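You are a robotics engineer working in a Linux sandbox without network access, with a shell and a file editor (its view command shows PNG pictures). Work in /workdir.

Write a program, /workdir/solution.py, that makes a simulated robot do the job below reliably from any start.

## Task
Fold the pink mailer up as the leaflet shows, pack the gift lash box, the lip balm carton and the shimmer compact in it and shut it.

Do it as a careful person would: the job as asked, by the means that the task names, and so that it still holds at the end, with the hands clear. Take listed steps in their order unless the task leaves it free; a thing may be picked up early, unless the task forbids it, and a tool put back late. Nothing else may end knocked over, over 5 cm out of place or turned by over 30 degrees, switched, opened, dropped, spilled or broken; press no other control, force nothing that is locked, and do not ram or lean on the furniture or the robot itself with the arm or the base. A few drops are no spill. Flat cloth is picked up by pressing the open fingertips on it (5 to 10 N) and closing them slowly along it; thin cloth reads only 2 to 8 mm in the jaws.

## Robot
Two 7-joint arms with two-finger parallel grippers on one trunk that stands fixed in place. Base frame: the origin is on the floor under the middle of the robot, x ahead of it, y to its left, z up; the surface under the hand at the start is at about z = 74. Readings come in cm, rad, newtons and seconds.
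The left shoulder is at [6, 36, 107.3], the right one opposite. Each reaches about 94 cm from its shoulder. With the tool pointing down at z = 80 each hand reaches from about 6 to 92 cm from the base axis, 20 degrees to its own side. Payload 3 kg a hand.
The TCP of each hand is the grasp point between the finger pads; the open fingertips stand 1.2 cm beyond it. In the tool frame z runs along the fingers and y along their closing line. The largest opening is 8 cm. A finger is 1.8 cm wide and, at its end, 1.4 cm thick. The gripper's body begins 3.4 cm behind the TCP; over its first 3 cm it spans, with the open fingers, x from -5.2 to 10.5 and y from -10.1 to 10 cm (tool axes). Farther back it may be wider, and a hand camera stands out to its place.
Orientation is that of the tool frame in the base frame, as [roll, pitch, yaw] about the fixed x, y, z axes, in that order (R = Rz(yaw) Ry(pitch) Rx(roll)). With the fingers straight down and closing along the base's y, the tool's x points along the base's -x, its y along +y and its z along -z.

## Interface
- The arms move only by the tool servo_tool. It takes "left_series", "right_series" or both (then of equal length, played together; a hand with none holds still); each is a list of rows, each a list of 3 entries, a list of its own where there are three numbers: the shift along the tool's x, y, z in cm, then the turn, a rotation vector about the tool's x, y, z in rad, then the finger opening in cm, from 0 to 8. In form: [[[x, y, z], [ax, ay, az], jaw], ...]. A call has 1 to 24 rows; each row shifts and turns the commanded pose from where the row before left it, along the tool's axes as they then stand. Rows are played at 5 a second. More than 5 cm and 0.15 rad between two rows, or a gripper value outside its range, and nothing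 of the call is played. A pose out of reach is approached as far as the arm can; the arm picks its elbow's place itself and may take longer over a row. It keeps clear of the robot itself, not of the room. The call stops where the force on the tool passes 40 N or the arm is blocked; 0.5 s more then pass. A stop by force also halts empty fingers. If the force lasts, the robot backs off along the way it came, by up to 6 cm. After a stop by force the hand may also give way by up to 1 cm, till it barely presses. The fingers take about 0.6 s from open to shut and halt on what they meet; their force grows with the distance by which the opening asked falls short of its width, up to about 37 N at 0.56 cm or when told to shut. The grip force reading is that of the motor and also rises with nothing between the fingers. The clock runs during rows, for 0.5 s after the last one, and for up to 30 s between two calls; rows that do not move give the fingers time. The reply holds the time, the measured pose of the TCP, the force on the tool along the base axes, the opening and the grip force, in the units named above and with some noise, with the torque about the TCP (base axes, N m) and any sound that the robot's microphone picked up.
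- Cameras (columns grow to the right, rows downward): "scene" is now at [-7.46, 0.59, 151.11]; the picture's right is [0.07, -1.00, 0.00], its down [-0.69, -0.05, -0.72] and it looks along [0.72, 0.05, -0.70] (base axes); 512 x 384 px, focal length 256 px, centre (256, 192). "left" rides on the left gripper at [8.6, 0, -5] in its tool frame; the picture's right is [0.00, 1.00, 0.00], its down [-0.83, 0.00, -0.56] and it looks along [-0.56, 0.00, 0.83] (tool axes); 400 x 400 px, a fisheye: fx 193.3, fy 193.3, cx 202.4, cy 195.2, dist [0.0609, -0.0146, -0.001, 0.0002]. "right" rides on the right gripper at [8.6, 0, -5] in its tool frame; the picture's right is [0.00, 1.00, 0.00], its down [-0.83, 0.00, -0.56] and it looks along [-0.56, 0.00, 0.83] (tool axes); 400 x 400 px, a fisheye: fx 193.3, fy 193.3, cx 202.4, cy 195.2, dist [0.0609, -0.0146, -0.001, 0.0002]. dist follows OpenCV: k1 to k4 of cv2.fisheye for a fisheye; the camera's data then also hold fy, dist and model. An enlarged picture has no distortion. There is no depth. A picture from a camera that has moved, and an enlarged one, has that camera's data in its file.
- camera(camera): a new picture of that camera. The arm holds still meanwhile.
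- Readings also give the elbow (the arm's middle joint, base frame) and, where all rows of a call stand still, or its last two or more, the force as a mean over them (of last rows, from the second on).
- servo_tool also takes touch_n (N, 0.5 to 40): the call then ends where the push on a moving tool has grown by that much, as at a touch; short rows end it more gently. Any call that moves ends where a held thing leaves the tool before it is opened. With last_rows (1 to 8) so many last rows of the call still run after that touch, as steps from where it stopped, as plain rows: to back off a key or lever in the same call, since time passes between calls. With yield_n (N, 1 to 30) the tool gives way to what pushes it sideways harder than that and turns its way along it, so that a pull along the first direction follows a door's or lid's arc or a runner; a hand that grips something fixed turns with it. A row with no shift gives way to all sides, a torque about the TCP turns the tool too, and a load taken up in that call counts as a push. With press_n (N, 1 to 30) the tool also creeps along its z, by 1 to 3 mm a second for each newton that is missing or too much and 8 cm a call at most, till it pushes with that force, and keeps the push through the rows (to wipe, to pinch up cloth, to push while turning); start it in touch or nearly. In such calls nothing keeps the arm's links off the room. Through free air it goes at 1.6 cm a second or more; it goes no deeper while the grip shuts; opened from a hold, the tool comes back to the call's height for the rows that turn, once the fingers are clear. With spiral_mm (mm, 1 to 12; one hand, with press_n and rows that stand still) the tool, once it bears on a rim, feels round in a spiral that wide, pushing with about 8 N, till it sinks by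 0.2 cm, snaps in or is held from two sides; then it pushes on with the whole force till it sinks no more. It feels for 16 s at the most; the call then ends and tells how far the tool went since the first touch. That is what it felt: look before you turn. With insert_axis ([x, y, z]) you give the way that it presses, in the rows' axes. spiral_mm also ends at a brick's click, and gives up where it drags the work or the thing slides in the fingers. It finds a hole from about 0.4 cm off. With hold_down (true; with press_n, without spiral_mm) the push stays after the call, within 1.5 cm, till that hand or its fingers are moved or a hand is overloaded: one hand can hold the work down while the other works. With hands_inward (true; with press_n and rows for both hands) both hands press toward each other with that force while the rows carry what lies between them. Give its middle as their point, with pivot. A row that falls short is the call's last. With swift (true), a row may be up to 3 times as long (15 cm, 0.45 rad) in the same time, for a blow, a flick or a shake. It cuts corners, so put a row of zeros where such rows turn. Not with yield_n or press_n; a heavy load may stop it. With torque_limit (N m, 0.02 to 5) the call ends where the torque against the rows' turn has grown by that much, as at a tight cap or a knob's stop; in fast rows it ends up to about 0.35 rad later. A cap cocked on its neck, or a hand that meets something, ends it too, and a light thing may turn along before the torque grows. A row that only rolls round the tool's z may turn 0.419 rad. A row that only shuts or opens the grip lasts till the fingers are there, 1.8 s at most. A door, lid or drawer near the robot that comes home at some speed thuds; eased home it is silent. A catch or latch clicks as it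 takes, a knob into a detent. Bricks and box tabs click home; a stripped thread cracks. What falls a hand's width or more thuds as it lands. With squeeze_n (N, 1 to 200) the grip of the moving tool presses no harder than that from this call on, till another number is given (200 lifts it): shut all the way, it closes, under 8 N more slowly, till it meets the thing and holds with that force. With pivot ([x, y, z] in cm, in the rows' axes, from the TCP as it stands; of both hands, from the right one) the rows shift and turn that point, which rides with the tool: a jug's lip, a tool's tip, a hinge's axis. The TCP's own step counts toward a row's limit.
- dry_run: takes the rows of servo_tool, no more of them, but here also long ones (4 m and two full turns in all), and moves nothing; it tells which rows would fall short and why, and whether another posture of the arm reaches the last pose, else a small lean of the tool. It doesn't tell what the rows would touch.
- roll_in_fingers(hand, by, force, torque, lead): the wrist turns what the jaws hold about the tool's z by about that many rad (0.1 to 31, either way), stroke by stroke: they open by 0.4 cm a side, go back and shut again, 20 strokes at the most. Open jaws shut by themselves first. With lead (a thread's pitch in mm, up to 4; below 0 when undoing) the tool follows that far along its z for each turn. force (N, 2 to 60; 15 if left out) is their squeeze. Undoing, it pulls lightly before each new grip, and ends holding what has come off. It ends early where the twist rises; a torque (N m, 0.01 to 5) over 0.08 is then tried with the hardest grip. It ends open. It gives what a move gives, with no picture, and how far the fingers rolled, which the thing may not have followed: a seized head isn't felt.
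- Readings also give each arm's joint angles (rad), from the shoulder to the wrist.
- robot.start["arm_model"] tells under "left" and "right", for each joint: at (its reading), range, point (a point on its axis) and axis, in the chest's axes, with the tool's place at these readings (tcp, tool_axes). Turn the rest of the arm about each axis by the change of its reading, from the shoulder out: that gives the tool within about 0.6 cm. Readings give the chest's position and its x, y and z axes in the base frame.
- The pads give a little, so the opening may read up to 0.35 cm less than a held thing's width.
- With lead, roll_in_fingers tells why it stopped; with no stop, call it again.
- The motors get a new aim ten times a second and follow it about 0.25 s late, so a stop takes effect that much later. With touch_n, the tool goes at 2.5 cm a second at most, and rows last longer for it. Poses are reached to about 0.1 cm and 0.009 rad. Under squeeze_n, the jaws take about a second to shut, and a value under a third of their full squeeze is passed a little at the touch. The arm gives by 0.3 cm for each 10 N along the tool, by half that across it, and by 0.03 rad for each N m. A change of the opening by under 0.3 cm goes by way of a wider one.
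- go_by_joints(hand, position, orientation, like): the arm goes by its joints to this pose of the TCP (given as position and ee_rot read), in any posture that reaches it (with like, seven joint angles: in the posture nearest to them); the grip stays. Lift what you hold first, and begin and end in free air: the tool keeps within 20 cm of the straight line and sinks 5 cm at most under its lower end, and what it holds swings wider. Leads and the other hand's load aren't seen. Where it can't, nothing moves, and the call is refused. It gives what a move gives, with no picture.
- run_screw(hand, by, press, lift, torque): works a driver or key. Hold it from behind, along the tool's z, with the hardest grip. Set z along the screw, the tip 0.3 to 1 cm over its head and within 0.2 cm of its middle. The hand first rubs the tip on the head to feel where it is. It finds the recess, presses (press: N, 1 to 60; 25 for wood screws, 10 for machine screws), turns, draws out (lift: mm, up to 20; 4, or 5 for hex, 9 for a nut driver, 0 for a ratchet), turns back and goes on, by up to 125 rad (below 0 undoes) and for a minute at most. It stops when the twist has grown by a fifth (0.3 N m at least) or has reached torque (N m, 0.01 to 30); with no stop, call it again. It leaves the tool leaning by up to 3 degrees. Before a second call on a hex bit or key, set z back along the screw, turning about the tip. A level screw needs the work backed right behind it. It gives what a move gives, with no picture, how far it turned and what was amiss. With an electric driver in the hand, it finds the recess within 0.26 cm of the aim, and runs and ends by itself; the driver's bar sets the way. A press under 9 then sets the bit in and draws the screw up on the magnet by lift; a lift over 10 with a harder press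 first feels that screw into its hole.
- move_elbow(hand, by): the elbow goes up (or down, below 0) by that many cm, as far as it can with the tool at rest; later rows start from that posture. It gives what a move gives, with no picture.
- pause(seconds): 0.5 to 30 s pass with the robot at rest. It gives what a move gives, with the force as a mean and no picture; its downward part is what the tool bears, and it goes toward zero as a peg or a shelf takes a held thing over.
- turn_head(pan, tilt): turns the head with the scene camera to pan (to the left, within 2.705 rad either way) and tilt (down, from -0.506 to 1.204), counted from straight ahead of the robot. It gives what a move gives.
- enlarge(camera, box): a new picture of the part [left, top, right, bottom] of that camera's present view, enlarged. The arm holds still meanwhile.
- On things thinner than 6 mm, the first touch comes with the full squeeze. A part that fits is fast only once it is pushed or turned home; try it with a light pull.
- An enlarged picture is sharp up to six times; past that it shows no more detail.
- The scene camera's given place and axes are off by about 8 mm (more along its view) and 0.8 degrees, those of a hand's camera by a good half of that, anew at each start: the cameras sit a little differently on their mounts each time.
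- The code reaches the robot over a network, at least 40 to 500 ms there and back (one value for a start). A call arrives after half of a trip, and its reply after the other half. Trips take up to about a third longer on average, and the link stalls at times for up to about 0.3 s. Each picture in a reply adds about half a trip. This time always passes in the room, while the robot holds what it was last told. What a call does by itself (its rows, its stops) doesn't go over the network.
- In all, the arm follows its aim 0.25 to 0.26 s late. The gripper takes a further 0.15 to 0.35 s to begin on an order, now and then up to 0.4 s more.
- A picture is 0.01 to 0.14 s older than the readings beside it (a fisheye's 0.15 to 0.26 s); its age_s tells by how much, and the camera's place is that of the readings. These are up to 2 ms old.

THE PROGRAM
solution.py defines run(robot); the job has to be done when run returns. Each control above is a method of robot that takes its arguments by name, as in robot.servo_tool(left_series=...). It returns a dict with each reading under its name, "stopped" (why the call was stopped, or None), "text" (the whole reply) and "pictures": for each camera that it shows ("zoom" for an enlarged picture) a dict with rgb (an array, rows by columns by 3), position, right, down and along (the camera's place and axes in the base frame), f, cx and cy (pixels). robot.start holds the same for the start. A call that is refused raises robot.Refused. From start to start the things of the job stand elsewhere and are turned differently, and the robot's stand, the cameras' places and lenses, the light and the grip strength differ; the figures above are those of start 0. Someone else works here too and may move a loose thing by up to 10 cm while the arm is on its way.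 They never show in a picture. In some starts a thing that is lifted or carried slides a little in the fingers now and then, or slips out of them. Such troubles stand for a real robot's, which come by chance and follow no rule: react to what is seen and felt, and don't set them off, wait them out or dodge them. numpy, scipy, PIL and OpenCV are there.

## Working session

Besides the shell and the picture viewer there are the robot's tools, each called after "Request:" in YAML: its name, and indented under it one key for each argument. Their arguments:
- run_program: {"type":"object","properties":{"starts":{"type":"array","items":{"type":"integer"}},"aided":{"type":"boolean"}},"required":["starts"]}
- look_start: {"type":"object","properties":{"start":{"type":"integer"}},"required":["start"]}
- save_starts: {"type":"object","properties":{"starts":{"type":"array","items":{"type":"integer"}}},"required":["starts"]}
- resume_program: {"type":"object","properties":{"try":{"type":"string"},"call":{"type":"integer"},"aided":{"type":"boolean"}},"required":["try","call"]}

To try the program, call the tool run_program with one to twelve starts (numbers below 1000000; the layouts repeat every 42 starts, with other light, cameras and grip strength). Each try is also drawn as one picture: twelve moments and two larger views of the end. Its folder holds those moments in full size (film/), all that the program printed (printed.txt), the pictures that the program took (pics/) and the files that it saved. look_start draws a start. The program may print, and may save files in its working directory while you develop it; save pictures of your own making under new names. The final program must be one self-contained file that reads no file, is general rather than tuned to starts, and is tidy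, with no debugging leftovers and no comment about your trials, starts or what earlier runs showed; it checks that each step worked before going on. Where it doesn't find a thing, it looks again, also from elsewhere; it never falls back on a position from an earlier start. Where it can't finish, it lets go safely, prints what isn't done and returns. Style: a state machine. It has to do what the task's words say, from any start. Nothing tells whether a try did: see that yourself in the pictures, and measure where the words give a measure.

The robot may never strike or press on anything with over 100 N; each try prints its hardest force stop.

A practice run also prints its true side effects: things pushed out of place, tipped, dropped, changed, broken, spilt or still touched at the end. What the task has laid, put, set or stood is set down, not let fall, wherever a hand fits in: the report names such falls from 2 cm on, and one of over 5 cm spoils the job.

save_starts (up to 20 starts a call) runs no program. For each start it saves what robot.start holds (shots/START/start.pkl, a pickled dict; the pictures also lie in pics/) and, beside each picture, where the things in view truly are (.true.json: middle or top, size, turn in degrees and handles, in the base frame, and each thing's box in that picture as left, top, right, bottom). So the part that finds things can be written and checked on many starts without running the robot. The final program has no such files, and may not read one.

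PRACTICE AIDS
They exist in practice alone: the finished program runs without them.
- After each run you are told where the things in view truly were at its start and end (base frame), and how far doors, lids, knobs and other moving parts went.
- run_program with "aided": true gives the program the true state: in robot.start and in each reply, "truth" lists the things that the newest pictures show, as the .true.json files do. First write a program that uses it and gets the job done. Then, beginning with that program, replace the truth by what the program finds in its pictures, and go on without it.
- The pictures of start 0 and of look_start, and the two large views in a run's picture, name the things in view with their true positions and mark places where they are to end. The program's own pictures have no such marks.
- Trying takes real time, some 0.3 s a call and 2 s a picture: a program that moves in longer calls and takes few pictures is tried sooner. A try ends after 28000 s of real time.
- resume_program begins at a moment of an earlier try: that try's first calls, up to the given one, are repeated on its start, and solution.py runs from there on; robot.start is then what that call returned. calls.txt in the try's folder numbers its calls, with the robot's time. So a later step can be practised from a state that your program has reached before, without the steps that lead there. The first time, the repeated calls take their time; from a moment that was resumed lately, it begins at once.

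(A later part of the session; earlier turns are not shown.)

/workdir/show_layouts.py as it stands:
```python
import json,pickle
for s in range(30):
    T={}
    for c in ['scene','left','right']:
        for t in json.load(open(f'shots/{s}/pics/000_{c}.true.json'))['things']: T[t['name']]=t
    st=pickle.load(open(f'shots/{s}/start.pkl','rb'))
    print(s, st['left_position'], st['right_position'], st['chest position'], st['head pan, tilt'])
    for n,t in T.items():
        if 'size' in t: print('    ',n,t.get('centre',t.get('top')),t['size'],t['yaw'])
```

View /tmp/m.png

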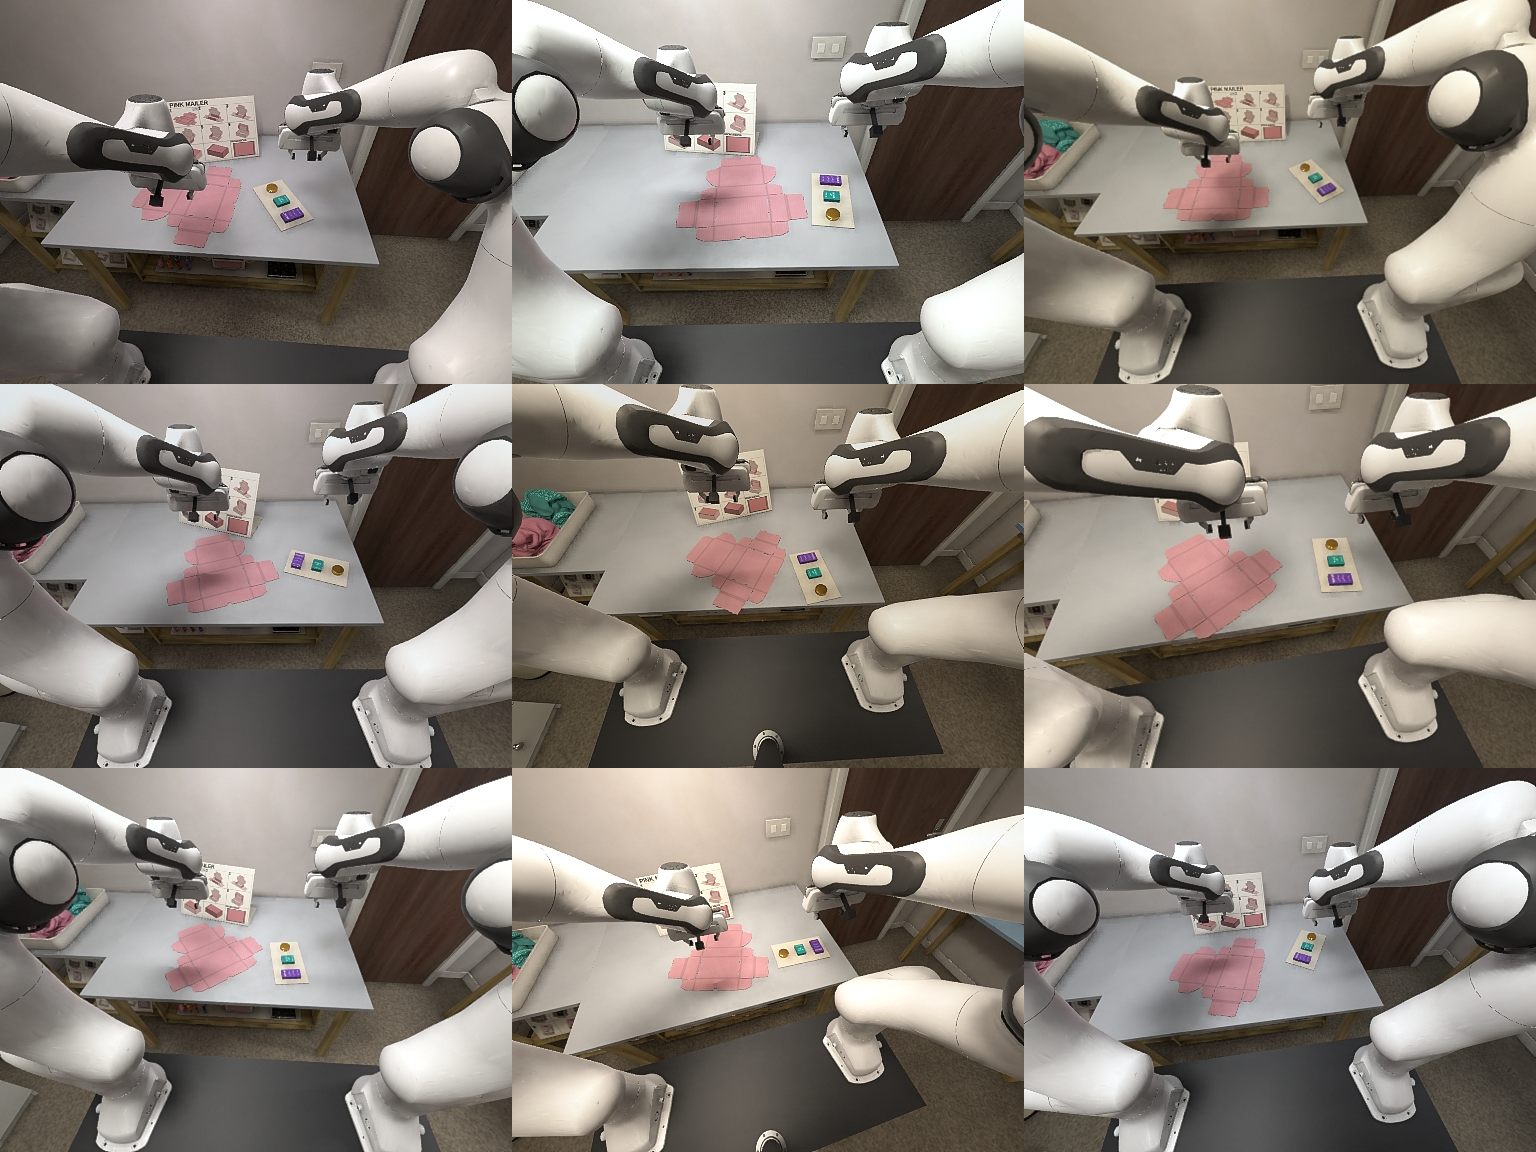

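```bash
cd /workdir; python3 show_layouts.py | grep -E "pink mailer \[|lip balm" | paste - - ; python3 - <<'E'
import json
T={}
for c in ['scene','left','right']:
    for t in json.load(open(f'shots/1/pics/000_{c}.true.json'))['things']: T[t['name']]=t
for t in T.values(): print(t)
E
cat > solution.py <<'E'
import numpy as np
from scipy.spatial.transform import Rotation as Rot
def pose(r,h): return np.array(r[h+'_position']), Rot.from_euler('xyz',r[h+'_ee_rot']).as_matrix()
def rows(p0,R0,p1,R1,jaw):
    rv=Rot.from_matrix(R0.T@R1).as_rotvec()
    n=int(max(np.linalg.norm(p1-p0)/4,np.linalg.norm(rv)/0.13))+1
    out=[];R=R0
    for i in range(n):
        out.append([list(R.T@(p1-p0)/n),list(rv/n),jaw]); R=R@Rot.from_rotvec(rv/n).as_matrix()
    return out
def run(robot):
    r=robot.start
    D=np.diag([-1.,1,-1])
    def go(h,p,R,jaw=8):
        nonlocal r
        p0,R0=pose(r,h)
        r=robot.servo_tool(**{h+'_series':rows(p0,R0,np.array(p,float),R,jaw)})
        print(r['text'], list(r['pictures']))
    go('left',[50,50,105],D)
    go('right',[50,-45,105],D)
    r=robot.camera(camera='scene')
    r=robot.enlarge(camera='scene',box=[140,70,260,160])
    r=robot.enlarge(camera='scene',box=[150,80,205,125])
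    r=robot.enlarge(camera='scene',box=[195,80,250,125])
    r=robot.enlarge(camera='scene',box=[150,115,205,160])
    r=robot.enlarge(camera='scene',box=[195,115,250,160])
    r=robot.enlarge(camera='scene',box=[150,145,310,255])
    print(r['text'])
    R=Rot.from_euler('y',0.597).as_matrix()@D
    go('left',[60,10,105],R)
    r=robot.camera(camera='left')
    r=robot.enlarge(camera='left',box=[60,60,340,340])
    go('left',[56,10,85],R)
    r=robot.camera(camera='left')
    r=robot.enlarge(camera='left',box=[60,60,340,340])
    R=Rot.from_euler('y',-0.6).as_matrix()@D
    go('left',[80,15,95],R)
    r=robot.camera(camera='left')
    r=robot.enlarge(camera='left',box=[60,60,340,340])
E
```

```text
     pink mailer [69.0, 25.3, 74.1] [20.6, 12.8, 0.3] -5.0	     lip balm carton [69.8, -6.7, 75.4] [4.5, 6.0, 1.6] -152.0
     pink mailer [55.9, 10.0, 74.1] [20.6, 12.8, 0.3] -86.0	     lip balm carton [61.1, -23.9, 75.4] [4.5, 6.0, 1.6] -7.0
     pink mailer [54.4, 25.4, 74.1] [20.6, 12.8, 0.3] -91.0	     lip balm carton [63.7, -21.8, 75.4] [4.5, 6.0, 1.6] -152.0
     pink mailer [53.2, 16.0, 74.1] [20.6, 12.8, 0.3] -73.0	     lip balm carton [60.6, -25.2, 75.4] [4.5, 6.0, 1.6] 71.0
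     pink mailer [48.7, 5.0, 74.1] [20.6, 12.8, 0.3] -26.0	     lip balm carton [42.8, -23.0, 75.4] [4.5, 6.0, 1.6] 10.0
     pink mailer [44.5, 10.3, 74.1] [20.6, 12.8, 0.3] -59.0	     lip balm carton [49.7, -33.3, 75.4] [4.5, 6.0, 1.6] 173.0
     pink mailer [60.2, 22.3, 74.1] [20.6, 12.8, 0.3] -53.0	     lip balm carton [61.7, -11.8, 75.4] [4.5, 6.0, 1.6] -174.0
     pink mailer [51.7, 6.2, 74.1] [20.6, 12.8, 0.3] -105.0	     lip balm carton [50.1, -34.7, 75.4] [4.5, 6.0, 1.6] -91.0
     pink mailer [55.5, 12.6, 74.1] [20.6, 12.8, 0.3] -14.0	     lip balm carton [65.9, -25.5, 75.4] [4.5, 6.0, 1.6] 150.0
     pink mailer [59.0, -0.5, 74.1] [20.6, 12.8, 0.3] -11.0	     lip balm carton [40.7, -25.5, 75.4] [4.5, 6.0, 1.6] -79.0
     pink mailer [54.3, 11.5, 74.1] [20.6, 12.8, 0.3] -85.0	     lip balm carton [58.3, -29.5, 75.4] [4.5, 6.0, 1.6] 165.0
     pink mailer [63.9, 20.6, 74.1] [20.6, 12.8, 0.3] -61.0	     lip balm carton [75.9, -22.8, 75.4] [4.5, 6.0, 1.6] -180.0
     pink mailer [53.1, 27.4, 74.1] [20.6, 12.8, 0.3] -149.0	     lip balm carton [54.3, -20.2, 75.4] [4.5, 6.0, 1.6] 43.0
     pink mailer [53.1, 19.5, 74.1] [20.6, 12.8, 0.3] 20.0	     lip balm carton [55.4, -8.6, 75.4] [4.5, 6.0, 1.6] -165.0
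     pink mailer [56.1, 9.9, 74.1] [20.6, 12.8, 0.3] -59.0	     lip balm carton [58.2, -35.9, 75.4] [4.5, 6.0, 1.6] 75.0
     pink mailer [51.5, 14.1, 74.1] [20.6, 12.8, 0.3] -82.0	     lip balm carton [70.4, -22.4, 75.4] [4.5, 6.0, 1.6] 98.0
     pink mailer [40.1, 17.3, 74.1] [20.6, 12.8, 0.3] -67.0	     lip balm carton [46.7, -25.8, 75.4] [4.5, 6.0, 1.6] 64.0
     pink mailer [40.7, 29.0, 74.1] [20.6, 12.8, 0.3] -74.0	     lip balm carton [53.7, -19.3, 75.4] [4.5, 6.0, 1.6] -125.0
     pink mailer [49.2, 9.3, 74.1] [20.6, 12.8, 0.3] -86.0	     lip balm carton [71.6, -19.4, 75.4] [4.5, 6.0, 1.6] 91.0
     pink mailer [60.5, 14.5, 74.1] [20.6, 12.8, 0.3] -68.0	     lip balm carton [61.4, -19.0, 75.4] [4.5, 6.0, 1.6] -169.0
     pink mailer [59.4, 1.1, 74.1] [20.6, 12.8, 0.3] -4.0	     lip balm carton [47.3, -30.2, 75.4] [4.5, 6.0, 1.6] 91.0
     pink mailer [45.1, 13.5, 74.1] [20.6, 12.8, 0.3] -39.0	     lip balm carton [51.1, -32.6, 75.4] [4.5, 6.0, 1.6] 81.0
     pink mailer [58.7, 15.7, 74.1] [20.6, 12.8, 0.3] -46.0	     lip balm carton [76.2, -23.5, 75.4] [4.5, 6.0, 1.6] 31.0
     pink mailer [63.9, 0.9, 74.1] [20.6, 12.8, 0.3] -25.0	     lip balm carton [55.2, -29.9, 75.4] [4.5, 6.0, 1.6] -109.0
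     pink mailer [54.6, 9.5, 74.1] [20.6, 12.8, 0.3] -55.0	     lip balm carton [47.7, -29.1, 75.4] [4.5, 6.0, 1.6] 98.0
     pink mailer [62.5, 16.3, 74.1] [20.6, 12.8, 0.3] 17.0	     lip balm carton [58.6, -15.7, 75.4] [4.5, 6.0, 1.6] 43.0
     pink mailer [55.2, 11.2, 74.1] [20.6, 12.8, 0.3] 28.0	     lip balm carton [49.3, -22.7, 75.4] [4.5, 6.0, 1.6] 111.0
     pink mailer [55.0, 7.5, 74.1] [20.6, 12.8, 0.3] -87.0	     lip balm carton [61.5, -35.7, 75.4] [4.5, 6.0, 1.6] 118.0
     pink mailer [50.6, 15.9, 74.1] [20.6, 12.8, 0.3] -84.0	     lip balm carton [44.3, -34.3, 75.4] [4.5, 6.0, 1.6] 137.0
     pink mailer [43.3, 26.2, 74.1] [20.6, 12.8, 0.3] -84.0	     lip balm carton [45.0, -26.4, 75.4] [4.5, 6.0, 1.6] 165.0
{'name': 'pink mailer', 'centre': [55.9, 10.0, 74.1], 'size': [20.6, 12.8, 0.3], 'yaw': -86.0, 'tilt': 0, 'foot_top_z': [74.0, 74.3], 'box': [318, 76, 410, 161]}
{'name': 'gift lash box', 'centre': [69.8, -24.9, 75.4], 'size': [4.5, 8.5, 1.6], 'yaw': -7.0, 'tilt': 0, 'foot_top_z': [74.6, 76.2], 'box': [194, 162, 238, 189]}
{'name': 'pink mailer inside', 'top': [56.3, 10.0, 74.3], 'size': [16.2, 10.1], 'yaw': -86.0}
{'name': 'lip balm carton', 'centre': [61.1, -23.9, 75.4], 'size': [4.5, 6.0, 1.6], 'yaw': -7.0, 'tilt': 0, 'foot_top_z': [74.6, 76.2], 'box': [205, 119, 242, 149]}
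{'name': 'shimmer compact', 'centre': [52.4, -22.8, 75.4], 'size': [5.0, 5.0, 1.6], 'yaw': -97.0, 'tilt': 0, 'foot_top_z': [74.6, 76.2], 'box': [216, 71, 247, 101]}
{'name': 'pink mailer left back ear', 'centre': [64.3, 23.5, 74.1], 'handles': [[63.8, 25.8, 74.1]], 'moves': 'turns', 'axis': [1.0, 0.08, 0.0], 'pivot': [64.8, 20.7, 74.1], 'now': 0.0, 'shut_open': [90.0, 0.0], 'box': [380, 148, 402, 173]}
{'name': 'pink mailer left lid wing', 'centre': [74.1, 23.0, 74.1], 'handles': [[75.2, 25.3, 74.1]], 'moves': 'turns', 'axis': [1.0, 0.08, 0.0], 'pivot': [74.0, 20.6, 74.1], 'now': 0.0, 'shut_open': [90.0, 0.0], 'box': [366, 172, 385, 206]}
{'name': 'pink mailer left outer wall', 'centre': [54.9, 23.4, 74.1], 'moves': 'turns', 'axis': [1.0, 0.08, 0.0], 'pivot': [55.1, 20.3, 74.1], 'now': 0.0, 'shut_open': [90.0, 0.0], 'box': [378, 91, 422, 158]}
{'name': 'pink mailer left wall top', 'centre': [54.6, 26.9, 74.1], 'moves': 'turns', 'axis': [1.0, 0.08, 0.0], 'pivot': [54.7, 26.6, 74.1], 'now': 0.0, 'shut_open': [90.0, 0.0], 'box': [393, 99, 422, 155]}
{'name': 'pink mailer left inner wall', 'centre': [54.4, 30.3, 74.1], 'handles': [[54.2, 32.7, 74.1]], 'moves': 'turns', 'axis': [1.0, 0.08, 0.0], 'pivot': [54.6, 27.2, 74.1], 'now': 0.0, 'shut_open': [90.0, 0.0], 'box': [394, 98, 431, 158]}
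{'name': 'pink mailer back wall', 'centre': [65.5, 10.7, 74.1], 'moves': 'turns', 'axis': [0.08, -1.0, 0.0], 'pivot': [62.3, 10.5, 74.1], 'now': -0.0, 'shut_open': [90.0, 0.0], 'box': [323, 141, 390, 178]}
{'name': 'pink mailer lid', 'centre': [74.8, 11.5, 74.1], 'moves': 'turns', 'axis': [0.08, -1.0, 0.0], 'pivot': [68.6, 11.0, 74.1], 'now': 0.0, 'shut_open': [90.0, 0.0], 'box': [315, 167, 380, 214]}
{'name': 'gift board', 'centre': [61.1, -23.9, 74.3], 'size': [15.0, 27.0, 0.6], 'yaw': -97.0, 'tilt': 0, 'foot_top_z': [74.0, 74.6], 'box': [179, 54, 285, 195]}
{'name': 'pink mailer left front ear', 'centre': [45.6, 22.1, 74.1], 'handles': [[45.8, 24.4, 74.1]], 'moves': 'turns', 'axis': [1.0, 0.08, 0.0], 'pivot': [45.6, 19.2, 74.1], 'now': -0.0, 'shut_open': [90.0, 0.0], 'box': [391, 72, 421, 112]}
{'name': 'pink mailer tuck flap', 'centre': [83.8, 12.2, 74.1], 'handles': [[85.8, 12.3, 74.1]], 'moves': 'turns', 'axis': [0.08, -1.0, 0.0], 'pivot': [81.0, 12.0, 74.1], 'now': -0.0, 'shut_open': [90.0, 0.0], 'box': [313, 208, 364, 229]}
{'name': 'pink mailer front wall', 'centre': [46.5, 9.2, 74.1], 'moves': 'turns', 'axis': [-0.08, 1.0, 0.0], 'pivot': [49.6, 9.5, 74.1], 'now': 0.0, 'shut_open': [90.0, 0.0], 'box': [327, 46, 414, 116]}
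```

Request:
run_program:
  starts: [1]
  aided: true

```text
start 1: the program crashed; ended at 8 s after 9 calls; force stops 0; side effects: none; picture: runs/003_start1/film.png
truly, at the start (base frame, cm): pink mailer middle [55.9, 10.0, 74.1], turned -86.0 degrees; gift lash box middle [69.8, -24.9, 75.4], turned -7.0 degrees; pink mailer inside top [56.3, 10.0, 74.3], turned -86.0 degrees; lip balm carton middle [61.1, -23.9, 75.4], turned -7.0 degrees; shimmer compact middle [52.4, -22.8, 75.4], turned -97.0 degrees; pink mailer left back ear middle [64.3, 23.5, 74.1], turned to 0.0 degrees (shut 90.0, open 0.0); pink mailer left lid wing middle [74.1, 23.0, 74.1], turned to 0.0 degrees (shut 90.0, open 0.0); pink mailer left outer wall middle [54.9, 23.4, 74.1], turned to 0.0 degrees (shut 90.0, open 0.0); pink mailer left wall top middle [54.6, 26.9, 74.1], turned to 0.0 degrees (shut 90.0, open 0.0); pink mailer left inner wall middle [54.4, 30.3, 74.1], turned to 0.0 degrees (shut 90.0, open 0.0); pink mailer back wall middle [65.5, 10.7, 74.1], turned to -0.0 degrees (shut 90.0, open 0.0); pink mailer lid middle [74.8, 11.5, 74.1], turned to 0.0 degrees (shut 90.0, open 0.0); gift board middle [61.1, -23.9, 74.3], turned -97.0 degrees; pink mailer left front ear middle [45.6, 22.1, 74.1], turned to -0.0 degrees (shut 90.0, open 0.0); pink mailer tuck flap middle [83.8, 12.2, 74.1], turned to -0.0 degrees (shut 90.0, open 0.0); pink mailer front wall middle [46.5, 9.2, 74.1], turned to 0.0 degrees (shut 90.0, open 0.0)
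truly, at the end (base frame, cm): pink mailer middle [55.9, 10.0, 74.1], turned -86.0 degrees; gift lash box middle [69.8, -24.9, 75.4], turned -7.0 degrees; pink mailer inside top [56.3, 10.0, 74.3], turned -86.0 degrees; lip balm carton middle [61.1, -23.9, 75.4], turned -7.0 degrees; shimmer compact middle [52.4, -22.8, 75.4], turned -97.0 degrees; pink mailer left inner wall middle [54.4, 30.3, 74.1], turned to 0.0 degrees (shut 90.0, open 0.0); pink mailer left wall top middle [54.6, 26.9, 74.1], turned to 0.0 degrees (shut 90.0, open 0.0); gift board middle [61.1, -23.9, 74.3], turned -97.0 degrees; pink mailer left outer wall middle [54.9, 23.4, 74.1], turned to 0.0 degrees (shut 90.0, open 0.0); pink mailer left front ear middle [45.6, 22.1, 74.1], turned to -0.0 degrees (shut 90.0, open 0.0); pink mailer left back ear middle [64.3, 23.5, 74.1], turned to 0.0 degrees (shut 90.0, open 0.0)
truly, parts that move: pink mailer left back ear turns from 90 (shut) to 0 (open) degrees: 0 at the start, 0 to 0 on the way, 0 at the end; pink mailer left lid wing turns from 90 (shut) to 0 (open) degrees: 0 at the start, 0 to 0 on the way, 0 at the end; pink mailer left outer wall turns from 90 (shut) to 0 (open) degrees: 0 at the start, 0 to 0 on the way, 0 at the end; pink mailer left wall top turns from 90 (shut) to 0 (open) degrees: 0 at the start, 0 to 0 on the way, 0 at the end; pink mailer left inner wall turns from 90 (shut) to 0 (open) degrees: 0 at the start, 0 to 0 on the way, 0 at the end; pink mailer back wall turns from 90 (shut) to 0 (open) degrees: -0 at the start, -0 to -0 on the way, -0 at the end; pink mailer lid turns from 90 (shut) to 0 (open) degrees: 0 at the start, 0 to 0 on the way, 0 at the end; pink mailer left front ear turns from 90 (shut) to 0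 (open) degrees: -0 at the start, -0 to -0 on the way, -0 at the end
time_s: 2.5
left_position: [49.99, 49.87, 105.08]
left_ee_rot: [-3.14, 0.0, -3.14]
left_contact_force: [0.3, 0.5, 0.4]
left_ft_torque: [0.02, -0.03, -0.05]
left_width: 8.02
left_finger_force: 0.0
left_joint angles: [-0.131, -0.237, -0.169, 2.386, -0.045, 0.99, -0.269]
left_elbow: [6.55, 37.18, 140.1]
right_position: [60.0, -27.45, 104.78]
right_ee_rot: [3.141, 0.0, -3.14]
right_contact_force: [-0.7, 1.0, 0.4]
right_ft_torque: [-0.02, 0.02, 0.01]
right_width: 8.01
right_finger_force: 0.0
right_joint angles: [0.086, 0.021, 0.072, 2.107, -0.002, 1.016, 0.157]
right_elbow: [14.86, -34.91, 138.62]
left joints allow a turn about the tool's z of: [3.491, -2.443]
chest position: [-0.01, 0.02, 107.31]
chest axes: [[1.0, 0.0002, 0.0], [-0.0002, 1.0, 0.0], [0.0, 0.0, 1.0]]
head pan, tilt: [-0.014, 0.831] []
time_s: 4.5
left_position: [50.12, 49.88, 105.03]
left_ee_rot: [3.141, 0.0, -3.141]
left_contact_force: [0.3, 0.6, 0.4]
left_ft_torque: [-0.04, 0.03, 0.01]
left_width: 8.02
left_finger_force: 0.0
left_joint angles: [-0.129, -0.234, -0.169, 2.382, -0.047, 0.99, -0.267]
left_elbow: [6.22, 37.49, 139.93]
right_position: [50.01, -45.04, 105.07]
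right_ee_rot: [3.139, 0.002, -3.14]
right_contact_force: [0.2, 0.6, -0.4]
right_ft_torque: [-0.04, 0.01, 0.02]
right_width: 8.01
right_finger_force: 0.1
right_joint angles: [-0.077, -0.274, -0.122, 2.424, -0.037, 0.99, -0.176]
right_elbow: [5.33, -37.14, 140.01]
right joints allow a turn about the tool's z of: [2.269, -4.189]
chest position: [0.02, 0.03, 107.31]
chest axes: [[1.0, -0.0001, -0.0002], [0.0001, 1.0, -0.0002], [0.0002, 0.0002, 1.0]]
head pan, tilt: [-0.014, 0.831] []
3.20 times; it has an f, cx and cy of its own
Traceback (most recent call last):
  File "solution.py", line 30, in run
    go('left',[60,10,105],R)
    ~~^^^^^^^^^^^^^^^^^^^^^^
  File "solution.py", line 16, in go
    p0,R0=pose(r,h)
          ~~~~^^^^^
  File "solution.py", line 3, in pose
    def pose(r,h): return np.array(r[h+'_position']), Rot.from_euler('xyz',r[h+'_ee_rot']).as_matrix()
                                   ~^^^^^^^^^^^^^^^
KeyError: 'left_position'
```

```bash
cd /workdir; ls -R runs/003_start1; cat runs/003_start1/calls.txt; python3 -c "
from PIL import Image
import glob
for f in sorted(glob.glob('runs/003_start1/pics/*.png')): print(f,Image.open(f).size)"
```

```text
runs/003_start1:
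calls.txt
film
film.png
pics
printed.txt
solution.py

runs/003_start1/film:
00_0s.png
01_0s.png
02_0s.png
03_5s.png
04_5s.png
05_5s.png
06_5s.png
07_5s.png
08_5s.png
09_8s.png
10_8s.png
11_8s.png

runs/003_start1/pics:
000_left.json
000_left.png
000_right.json
000_right.png
000_scene.json
000_scene.png
003_scene.json
003_scene.png
004_zoom.json
004_zoom.png
005_zoom.json
005_zoom.png
006_zoom.json
006_zoom.png
007_zoom.json
007_zoom.png
008_zoom.json
008_zoom.png
009_zoom.json
009_zoom.png
1 2.5 s servo_tool
2 4.5 s servo_tool
3 4.8 s camera
4 5.2 s enlarge
5 5.7 s enlarge
6 6.1 s enlarge
7 6.6 s enlarge
8 7.0 s enlarge
9 7.5 s enlarge
runs/003_start1/pics/000_left.png (400, 400)
runs/003_start1/pics/000_right.png (400, 400)
runs/003_start1/pics/000_scene.png (512, 384)
runs/003_start1/pics/003_scene.png (512, 384)
runs/003_start1/pics/004_zoom.png (512, 384)
runs/003_start1/pics/005_zoom.png (512, 384)
runs/003_start1/pics/006_zoom.png (512, 384)
runs/003_start1/pics/007_zoom.png (512, 384)
runs/003_start1/pics/008_zoom.png (512, 384)
runs/003_start1/pics/009_zoom.png (512, 384)
```

```bash
cd /workdir; cat > mont.py <<'E'
import sys
from PIL import Image, ImageDraw
# usage: mont.py out cols scale files...
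out,cols,scale=sys.argv[1],int(sys.argv[2]),float(sys.argv[3])
ims=[Image.open(f).convert('RGB') for f in sys.argv[4:]]
ims=[i.resize((int(i.width*scale),int(i.height*scale)),Image.LANCZOS) for i in ims]
w=max(i.width for i in ims);h=max(i.height for i in ims)
W=Image.new('RGB',(w*cols,h*((len(ims)+cols-1)//cols)))
for k,i in enumerate(ims):
    ImageDraw.Draw(i).text((3,3),sys.argv[4+k].split('/')[-1],fill=(255,255,0))
    W.paste(i,(w*(k%cols),h*(k//cols)))
W.save(out)
E
python3 mont.py /tmp/m.png 2 1.5 runs/003_start1/pics/00[4-9]_zoom.png
```

```text
(no output)
```

View /tmp/m.png

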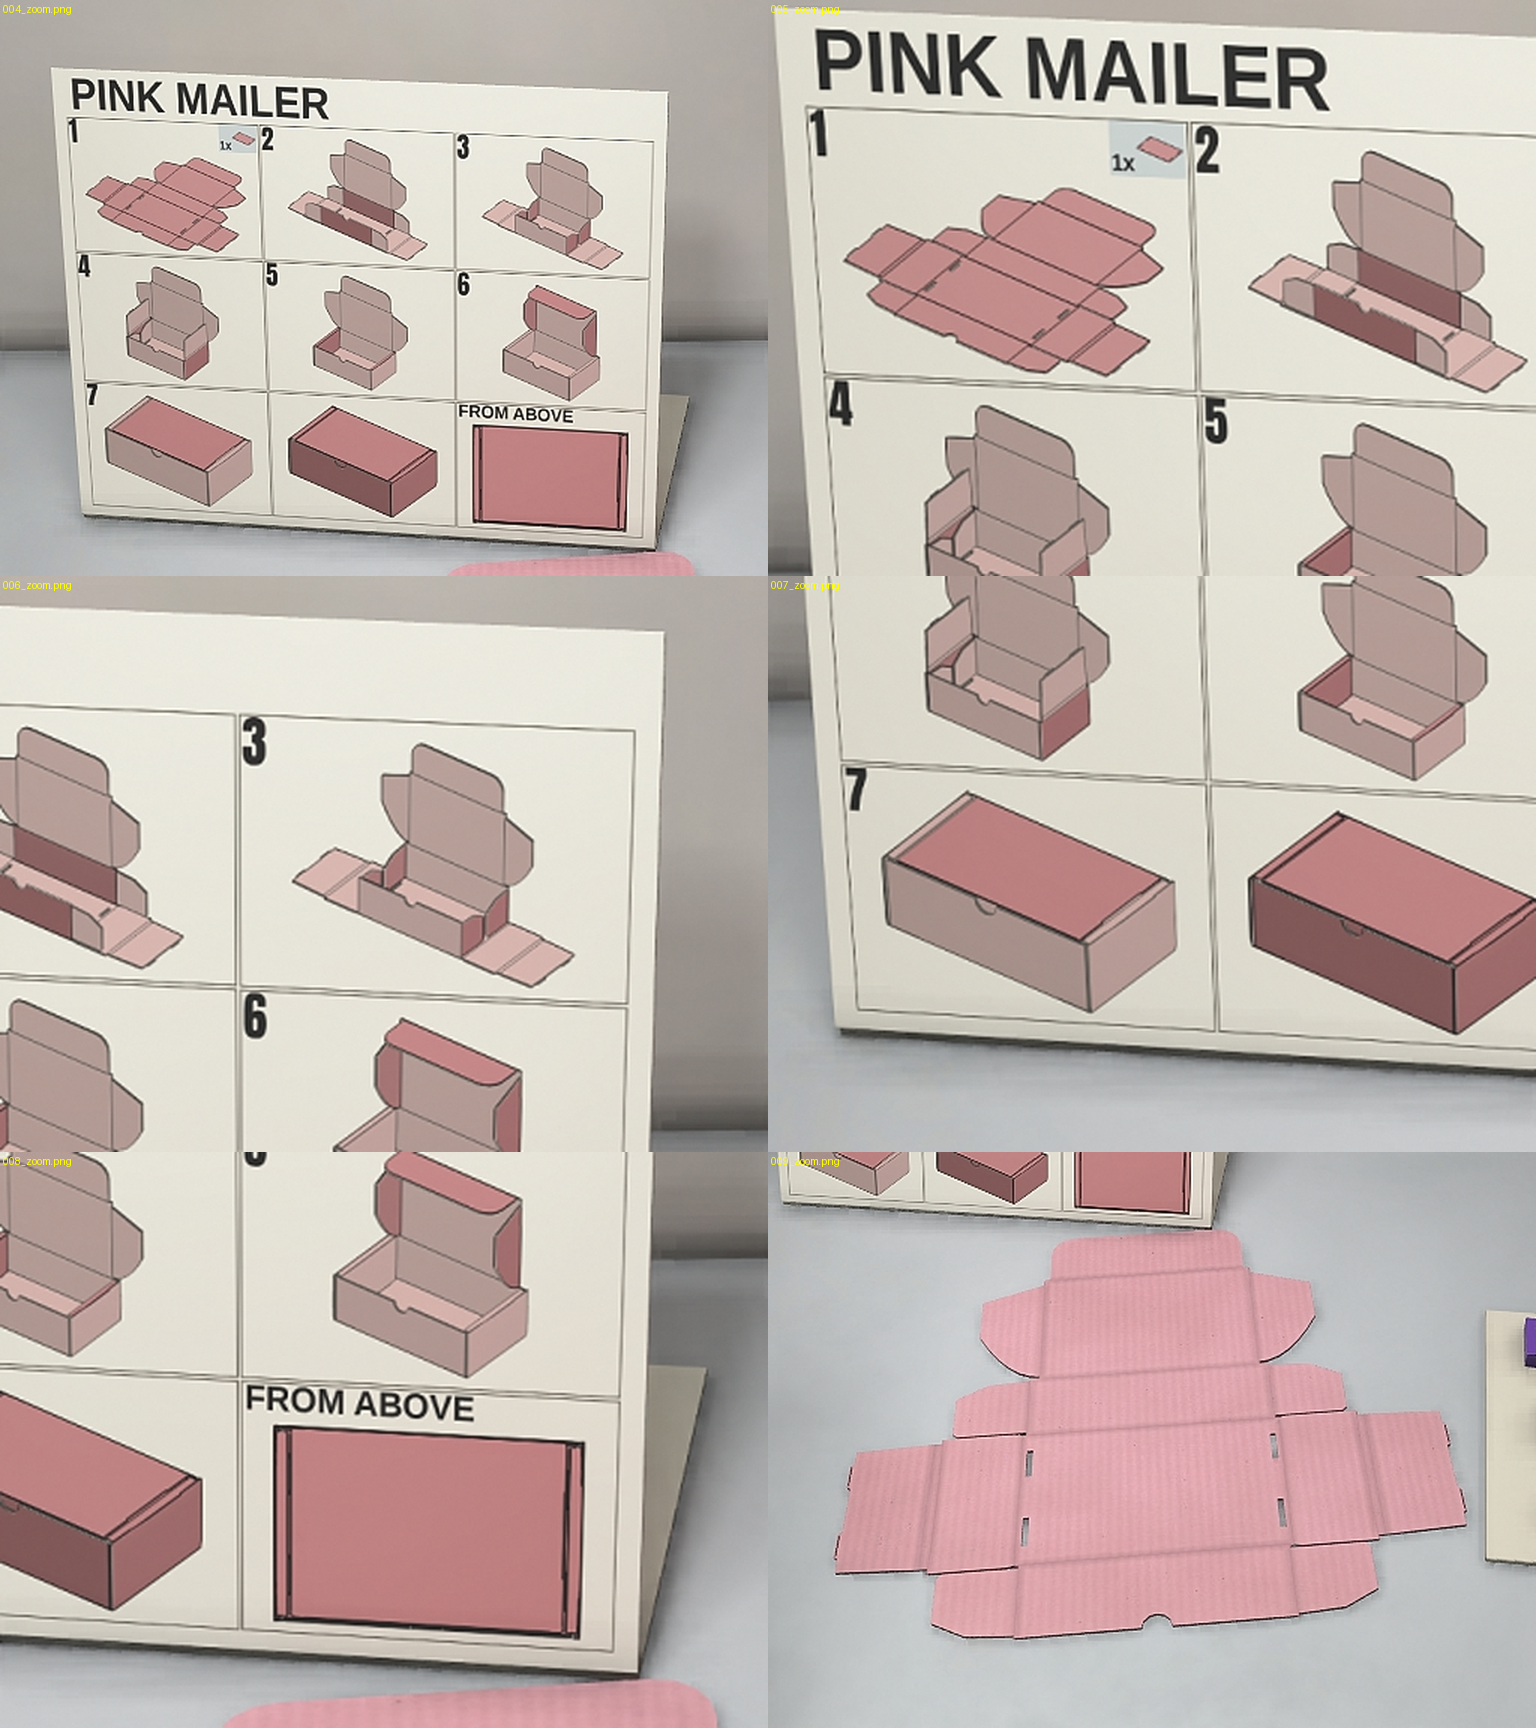

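```bash
cd /workdir; python3 - <<'E'
import json,numpy as np,collections
A=collections.defaultdict(list)
for s in range(30):
    T={}
    for c in ['scene','left','right']:
        for t in json.load(open(f'shots/{s}/pics/000_{c}.true.json'))['things']: T[t['name']]=t
    m=T['pink mailer']; c=np.array(m['centre']); 
    # refine yaw from axes
    a=np.radians(m['yaw'])
    R=np.array([[np.cos(a),-np.sin(a),0],[np.sin(a),np.cos(a),0],[0,0,1]])
    for n,t in T.items():
        if 'pivot' in t:
            A[n].append(np.r_[R.T@(np.array(t['centre'])-c),R.T@(np.array(t['pivot'])-c),R.T@np.array(t['axis']),R.T@(np.array(t['handles'][0])-c) if 'handles' in t else [0,0,0]])
        elif n not in A: A[n]=[]
np.set_printoptions(precision=2,suppress=True,linewidth=200)
for n,v in sorted(A.items()):
    if v: print(f'{n:35s}',len(v),np.mean(v,0))
    else: print(n)
E
```

```text
gift board
gift lash box
lip balm carton
mailer leaflet
pink mailer
pink mailer back wall               30 [-0.    9.57  0.    0.01  6.39  0.    1.   -0.    0.    0.    0.    0.  ]
pink mailer front wall              27 [-0.01 -9.53  0.   -0.02 -6.41  0.   -1.    0.    0.    0.    0.    0.  ]
pink mailer inside
pink mailer left back ear           25 [-12.86   9.43   0.    -9.99   9.62   0.     0.     1.     0.   -15.18   9.02   0.  ]
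pink mailer left front ear          20 [-12.89  -9.42   0.   -10.    -9.63   0.    -0.     1.     0.   -15.2   -9.     0.  ]
pink mailer left inner wall         16 [-20.42  -0.     0.   -17.31  -0.     0.    -0.     1.     0.   -22.73  -0.     0.  ]
pink mailer left lid wing           18 [-11.56  19.08   0.    -9.21  18.78   0.    -0.     1.     0.   -13.81  20.43   0.  ]
pink mailer left outer wall         25 [-13.5   -0.     0.   -10.34  -0.01   0.     0.     1.     0.     0.     0.     0.  ]
pink mailer left wall top           21 [-17.     0.     0.   -16.64   0.01   0.    -0.     1.     0.     0.     0.     0.  ]
pink mailer lid                     24 [-0.01 18.95  0.   -0.01 12.7   0.    1.    0.    0.    0.    0.    0.  ]
pink mailer right back ear          20 [12.88  9.39  0.   10.01  9.6   0.   -0.   -1.    0.   15.21  8.97  0.  ]
pink mailer right front ear         14 [12.84 -9.47  0.    9.96 -9.67  0.   -0.   -1.    0.   15.17 -9.1   0.  ]
pink mailer right inner wall        11 [20.41 -0.03  0.   17.31 -0.    0.    0.   -1.    0.   22.74 -0.01  0.  ]
pink mailer right lid wing          12 [11.59 19.05  0.    9.23 18.75  0.   -0.   -1.    0.   13.82 20.41  0.  ]
pink mailer right outer wall        21 [13.51 -0.03  0.   10.33 -0.03  0.   -0.   -1.    0.    0.    0.    0.  ]
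pink mailer right wall top          12 [17.   -0.06  0.   16.63 -0.05  0.   -0.   -1.    0.    0.    0.    0.  ]
pink mailer tuck flap               6 [-0.05 27.98  0.   -0.06 25.16  0.    1.   -0.    0.   -0.02 29.96  0.  ]
shimmer compact
```

```bash
cd /workdir; python3 - <<'E'
import json,numpy as np,collections
for s in range(30):
    T={}
    for c in ['scene','left','right']:
        for t in json.load(open(f'shots/{s}/pics/000_{c}.true.json'))['things']: T[t['name']]=t
    m=T['pink mailer']
    if 'mailer leaflet' in T: print(s,m['centre'],m['yaw'],T['mailer leaflet'])
E
python3 mont.py /tmp/m.png 4 0.8 shots/{9,12,13,16,17,20,23,25,26,29,21,11}/pics/000_scene.png
```

```text
26 [55.2, 11.2, 74.1] 28.0 {'name': 'mailer leaflet', 'centre': [91.2, 12.1, 87.3], 'size': [42.0, 19.3, 26.5], 'yaw': -98.0, 'tilt': 0, 'foot_top_z': [74.0, 100.5], 'box': [252, 229, 396, 349]}
```

View /tmp/m.png

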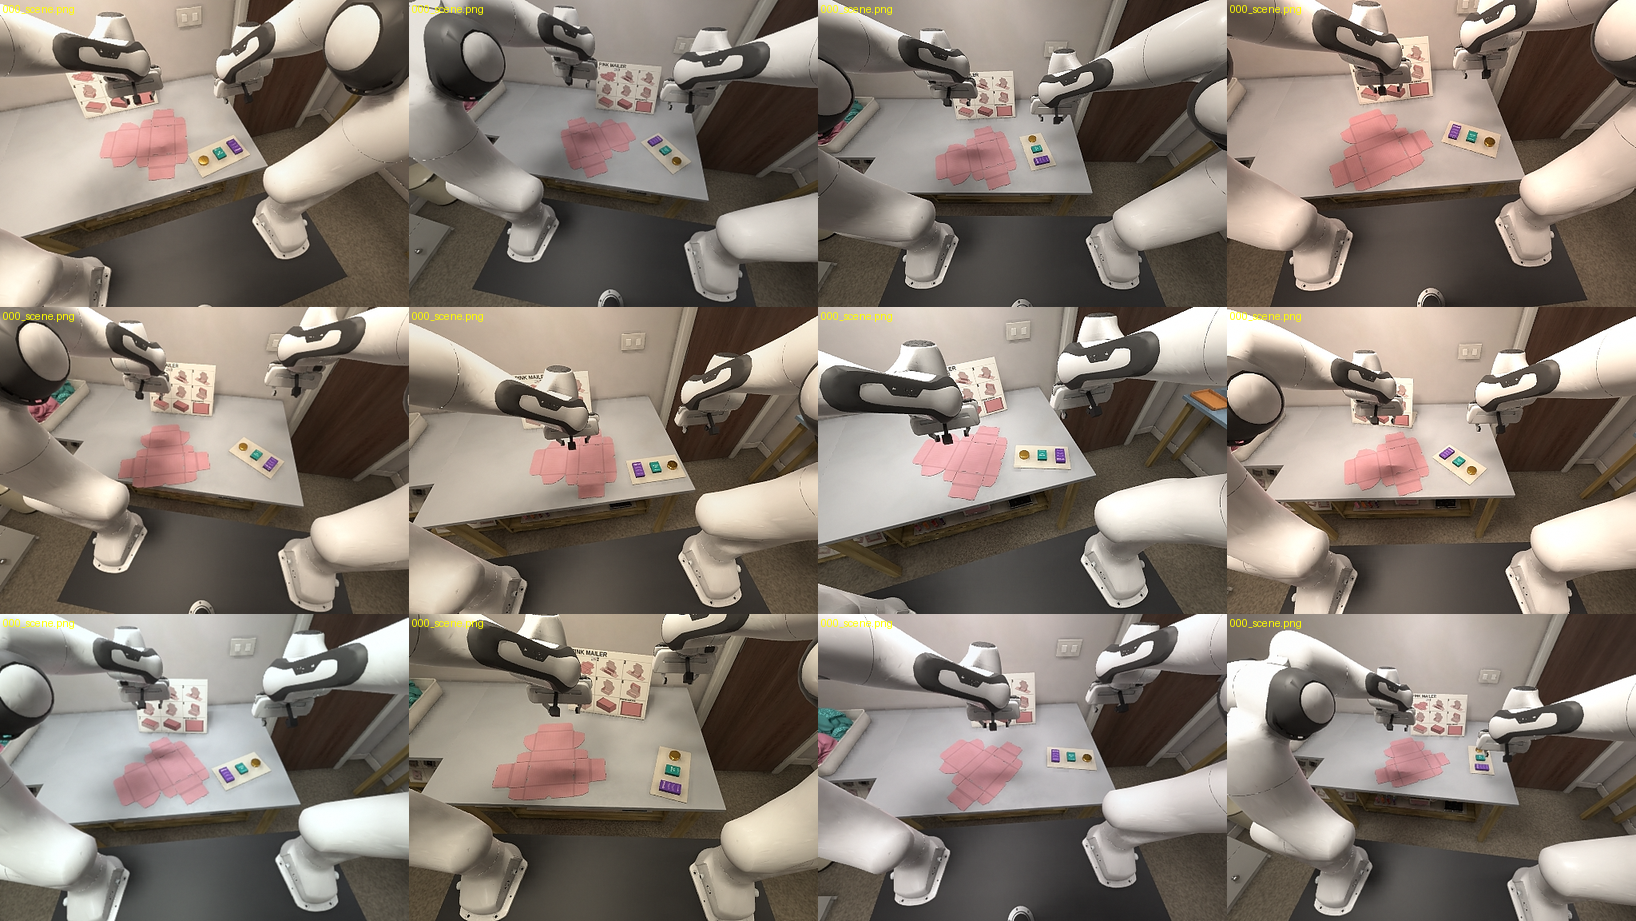

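```bash
mkdir -p /workdir/dev; cd /workdir; cat > dev/lib.py <<'E'
import numpy as np
from scipy.spatial.transform import Rotation as Rot
np.set_printoptions(precision=2,suppress=True,linewidth=200)
def rz(a): return Rot.from_euler('z',a,degrees=True).as_matrix()
def ry(a): return Rot.from_euler('y',a,degrees=True).as_matrix()
def rx(a): return Rot.from_euler('x',a,degrees=True).as_matrix()
DOWN=np.diag([-1.,1,-1])
def V(*a): return np.array(a,float)
class Bot:
    def __init__(s,robot):
        s.robot=robot; s.r=robot.start; s.T={}; s.n=0
        s.upd(s.r)
        s.cmd={h:s.pose(h) for h in ('left','right')} if 'left_position' in s.r else {}
        s.jaw={h:(8 if s.r[h+'_width']>7.8 else 0 if s.r[h+'_width']<0.6 else s.r[h+'_width']) for h in ('left','right')}
    def upd(s,r):
        if 'left_position' in r: s.r=r
        t=r.get('truth')
        if t:
            if isinstance(t,dict): t=t.get('things',[])
            for x in t: s.T[x['name']]=x
            s.last=t
        return r
    def call(s,name,**k):
        s.n+=1
        return s.upd(getattr(s.robot,name)(**k))
    def pose(s,h): return np.array(s.r[h+'_position']), Rot.from_euler('xyz',s.r[h+'_ee_rot']).as_matrix()
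    def pic(s,c='scene',box=None):
        if box is None: return s.call('camera',camera=c)['pictures'][c]
        return s.call('enlarge',camera=c,box=[float(b) for b in box])['pictures']['zoom']
    def angles(s):
        return ' '.join(f"{''.join(w[0] for w in x['name'].split()[2:])}={x['now']:.0f}" for x in s.last if 'now' in x)
    def move(s,left=None,right=None,step=3.0,astep=0.12,quiet=False,**kw):
        """each: list of (p,R,jaw) waypoints, same count for both"""
        W={h:w for h,w in (('left',left),('right',right)) if w}
        n=len(next(iter(W.values())))
        seq={h:[] for h in W}; cur={h:s.pose(h)+(s.jaw[h],) for h in W}
        for i in range(n):
            m=1
            for h in W:
                p,R,j=W[h][i]
                m=max(m,int(np.ceil(np.linalg.norm(p-cur[h][0])/step-1e-6)),int(np.ceil(Rot.from_matrix(cur[h][1].T@R).magnitude()/astep-1e-6)))
            for h in W:
                p,R,j=W[h][i]; p0,R0,j0=cur[h]
                if j is None: j=j0
                rv=Rot.from_matrix(R0.T@R).as_rotvec()
                for k in range(1,m+1): seq[h].append((p0+(p-p0)*k/m,R0@Rot.from_rotvec(rv*k/m).as_matrix(),j))
                cur[h]=(p,R,j)
        N=len(next(iter(seq.values())))
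        for a in range(0,N,24):
            args={}
            for h in W:
                p0,R0=s.pose(h) if a==0 else seq[h][a-1][:2]; rows=[]
                for p,R,j in seq[h][a:a+24]:
                    rows.append([[float(x) for x in R0.T@(p-p0)],[float(x) for x in Rot.from_matrix(R0.T@R).as_rotvec()],float(j)]); p0,R0=p,R
                    s.jaw[h]=j
                args[h+'_series']=rows
            r=s.call('servo_tool',**args,**kw)
            if r['stopped']: break
        if not quiet:
            for h in W:
                p,R=s.pose(h)
                print(f"#{s.n} t={r['time_s']} {h} err",p-cur[h][0],f"{np.degrees(Rot.from_matrix(R.T@cur[h][1]).magnitude()):.1f}deg F",r[h+'_contact_force'],'w',r[h+'_width'],r['stopped'] or '',r.get('sound',''))
        return r
E
cat > dev/e1.py <<'E'
def run(robot):
    b=Bot(robot)
    print(type(robot.start.get('truth')))
    b.move(left=[(V(50,45,105),DOWN,8)],right=[(V(50,-45,105),DOWN,8)])
    print(b.r.keys(), len(b.r.get('truth',[])))
    R=ry(34)@DOWN
    b.move(left=[(V(70,10,105),R,8)])
    b.pic('left'); b.pic('left',[40,40,360,360])
    b.move(left=[(V(62,22,87),R,8)])
    b.pic('left',[60,60,340,340])
    b.move(left=[(V(80,22,87),R,8)])
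    b.pic('left',[60,60,340,340])
    # look at right hand with scene camera
    b.move(left=[(V(50,45,105),DOWN,8)])
    b.call('turn_head',pan=0,tilt=0.6)
    def look():
        P=b.pic('scene'); p,R=b.pose('right'); q=p-R[:,2]*6-np.array(P['position']); z=q@P['along']
        u=P['cx']+P['f']*(q@P['right'])/z; v=P['cy']+P['f']*(q@P['down'])/z; w=P['f']*17/z
        b.pic('scene',[u-w,v-w*.75,u+w,v+w*.75]); print(b.n,p,R.ravel())
        w=w/3
        q=p-np.array(P['position']); z=q@P['along']
        u=P['cx']+P['f']*(q@P['right'])/z; v=P['cy']+P['f']*(q@P['down'])/z
        b.pic('scene',[u-w,v-w*.75,u+w,v+w*.75])
    b.move(right=[(V(45,-5,120),DOWN,8)]); look()
    b.move(right=[(V(45,-5,120),rz(90)@DOWN,8)]); look()
    b.move(right=[(V(45,-5,120),ry(-30)@rz(0)@DOWN,0)]); look()
    b.move(right=[(V(45,-5,120),ry(35)@rz(0)@DOWN,0)]); look()
    b.move(right=[(V(45,-5,120),ry(35)@rz(90)@DOWN,0)]); look()
E
cat > mk.sh <<'E'
#!/bin/bash
cd /workdir; cat dev/lib.py "$@" > solution.py; python3 -m py_compile solution.py
E
chmod +x mk.sh; ./mk.sh dev/e1.py
```

```text
(no output)
```

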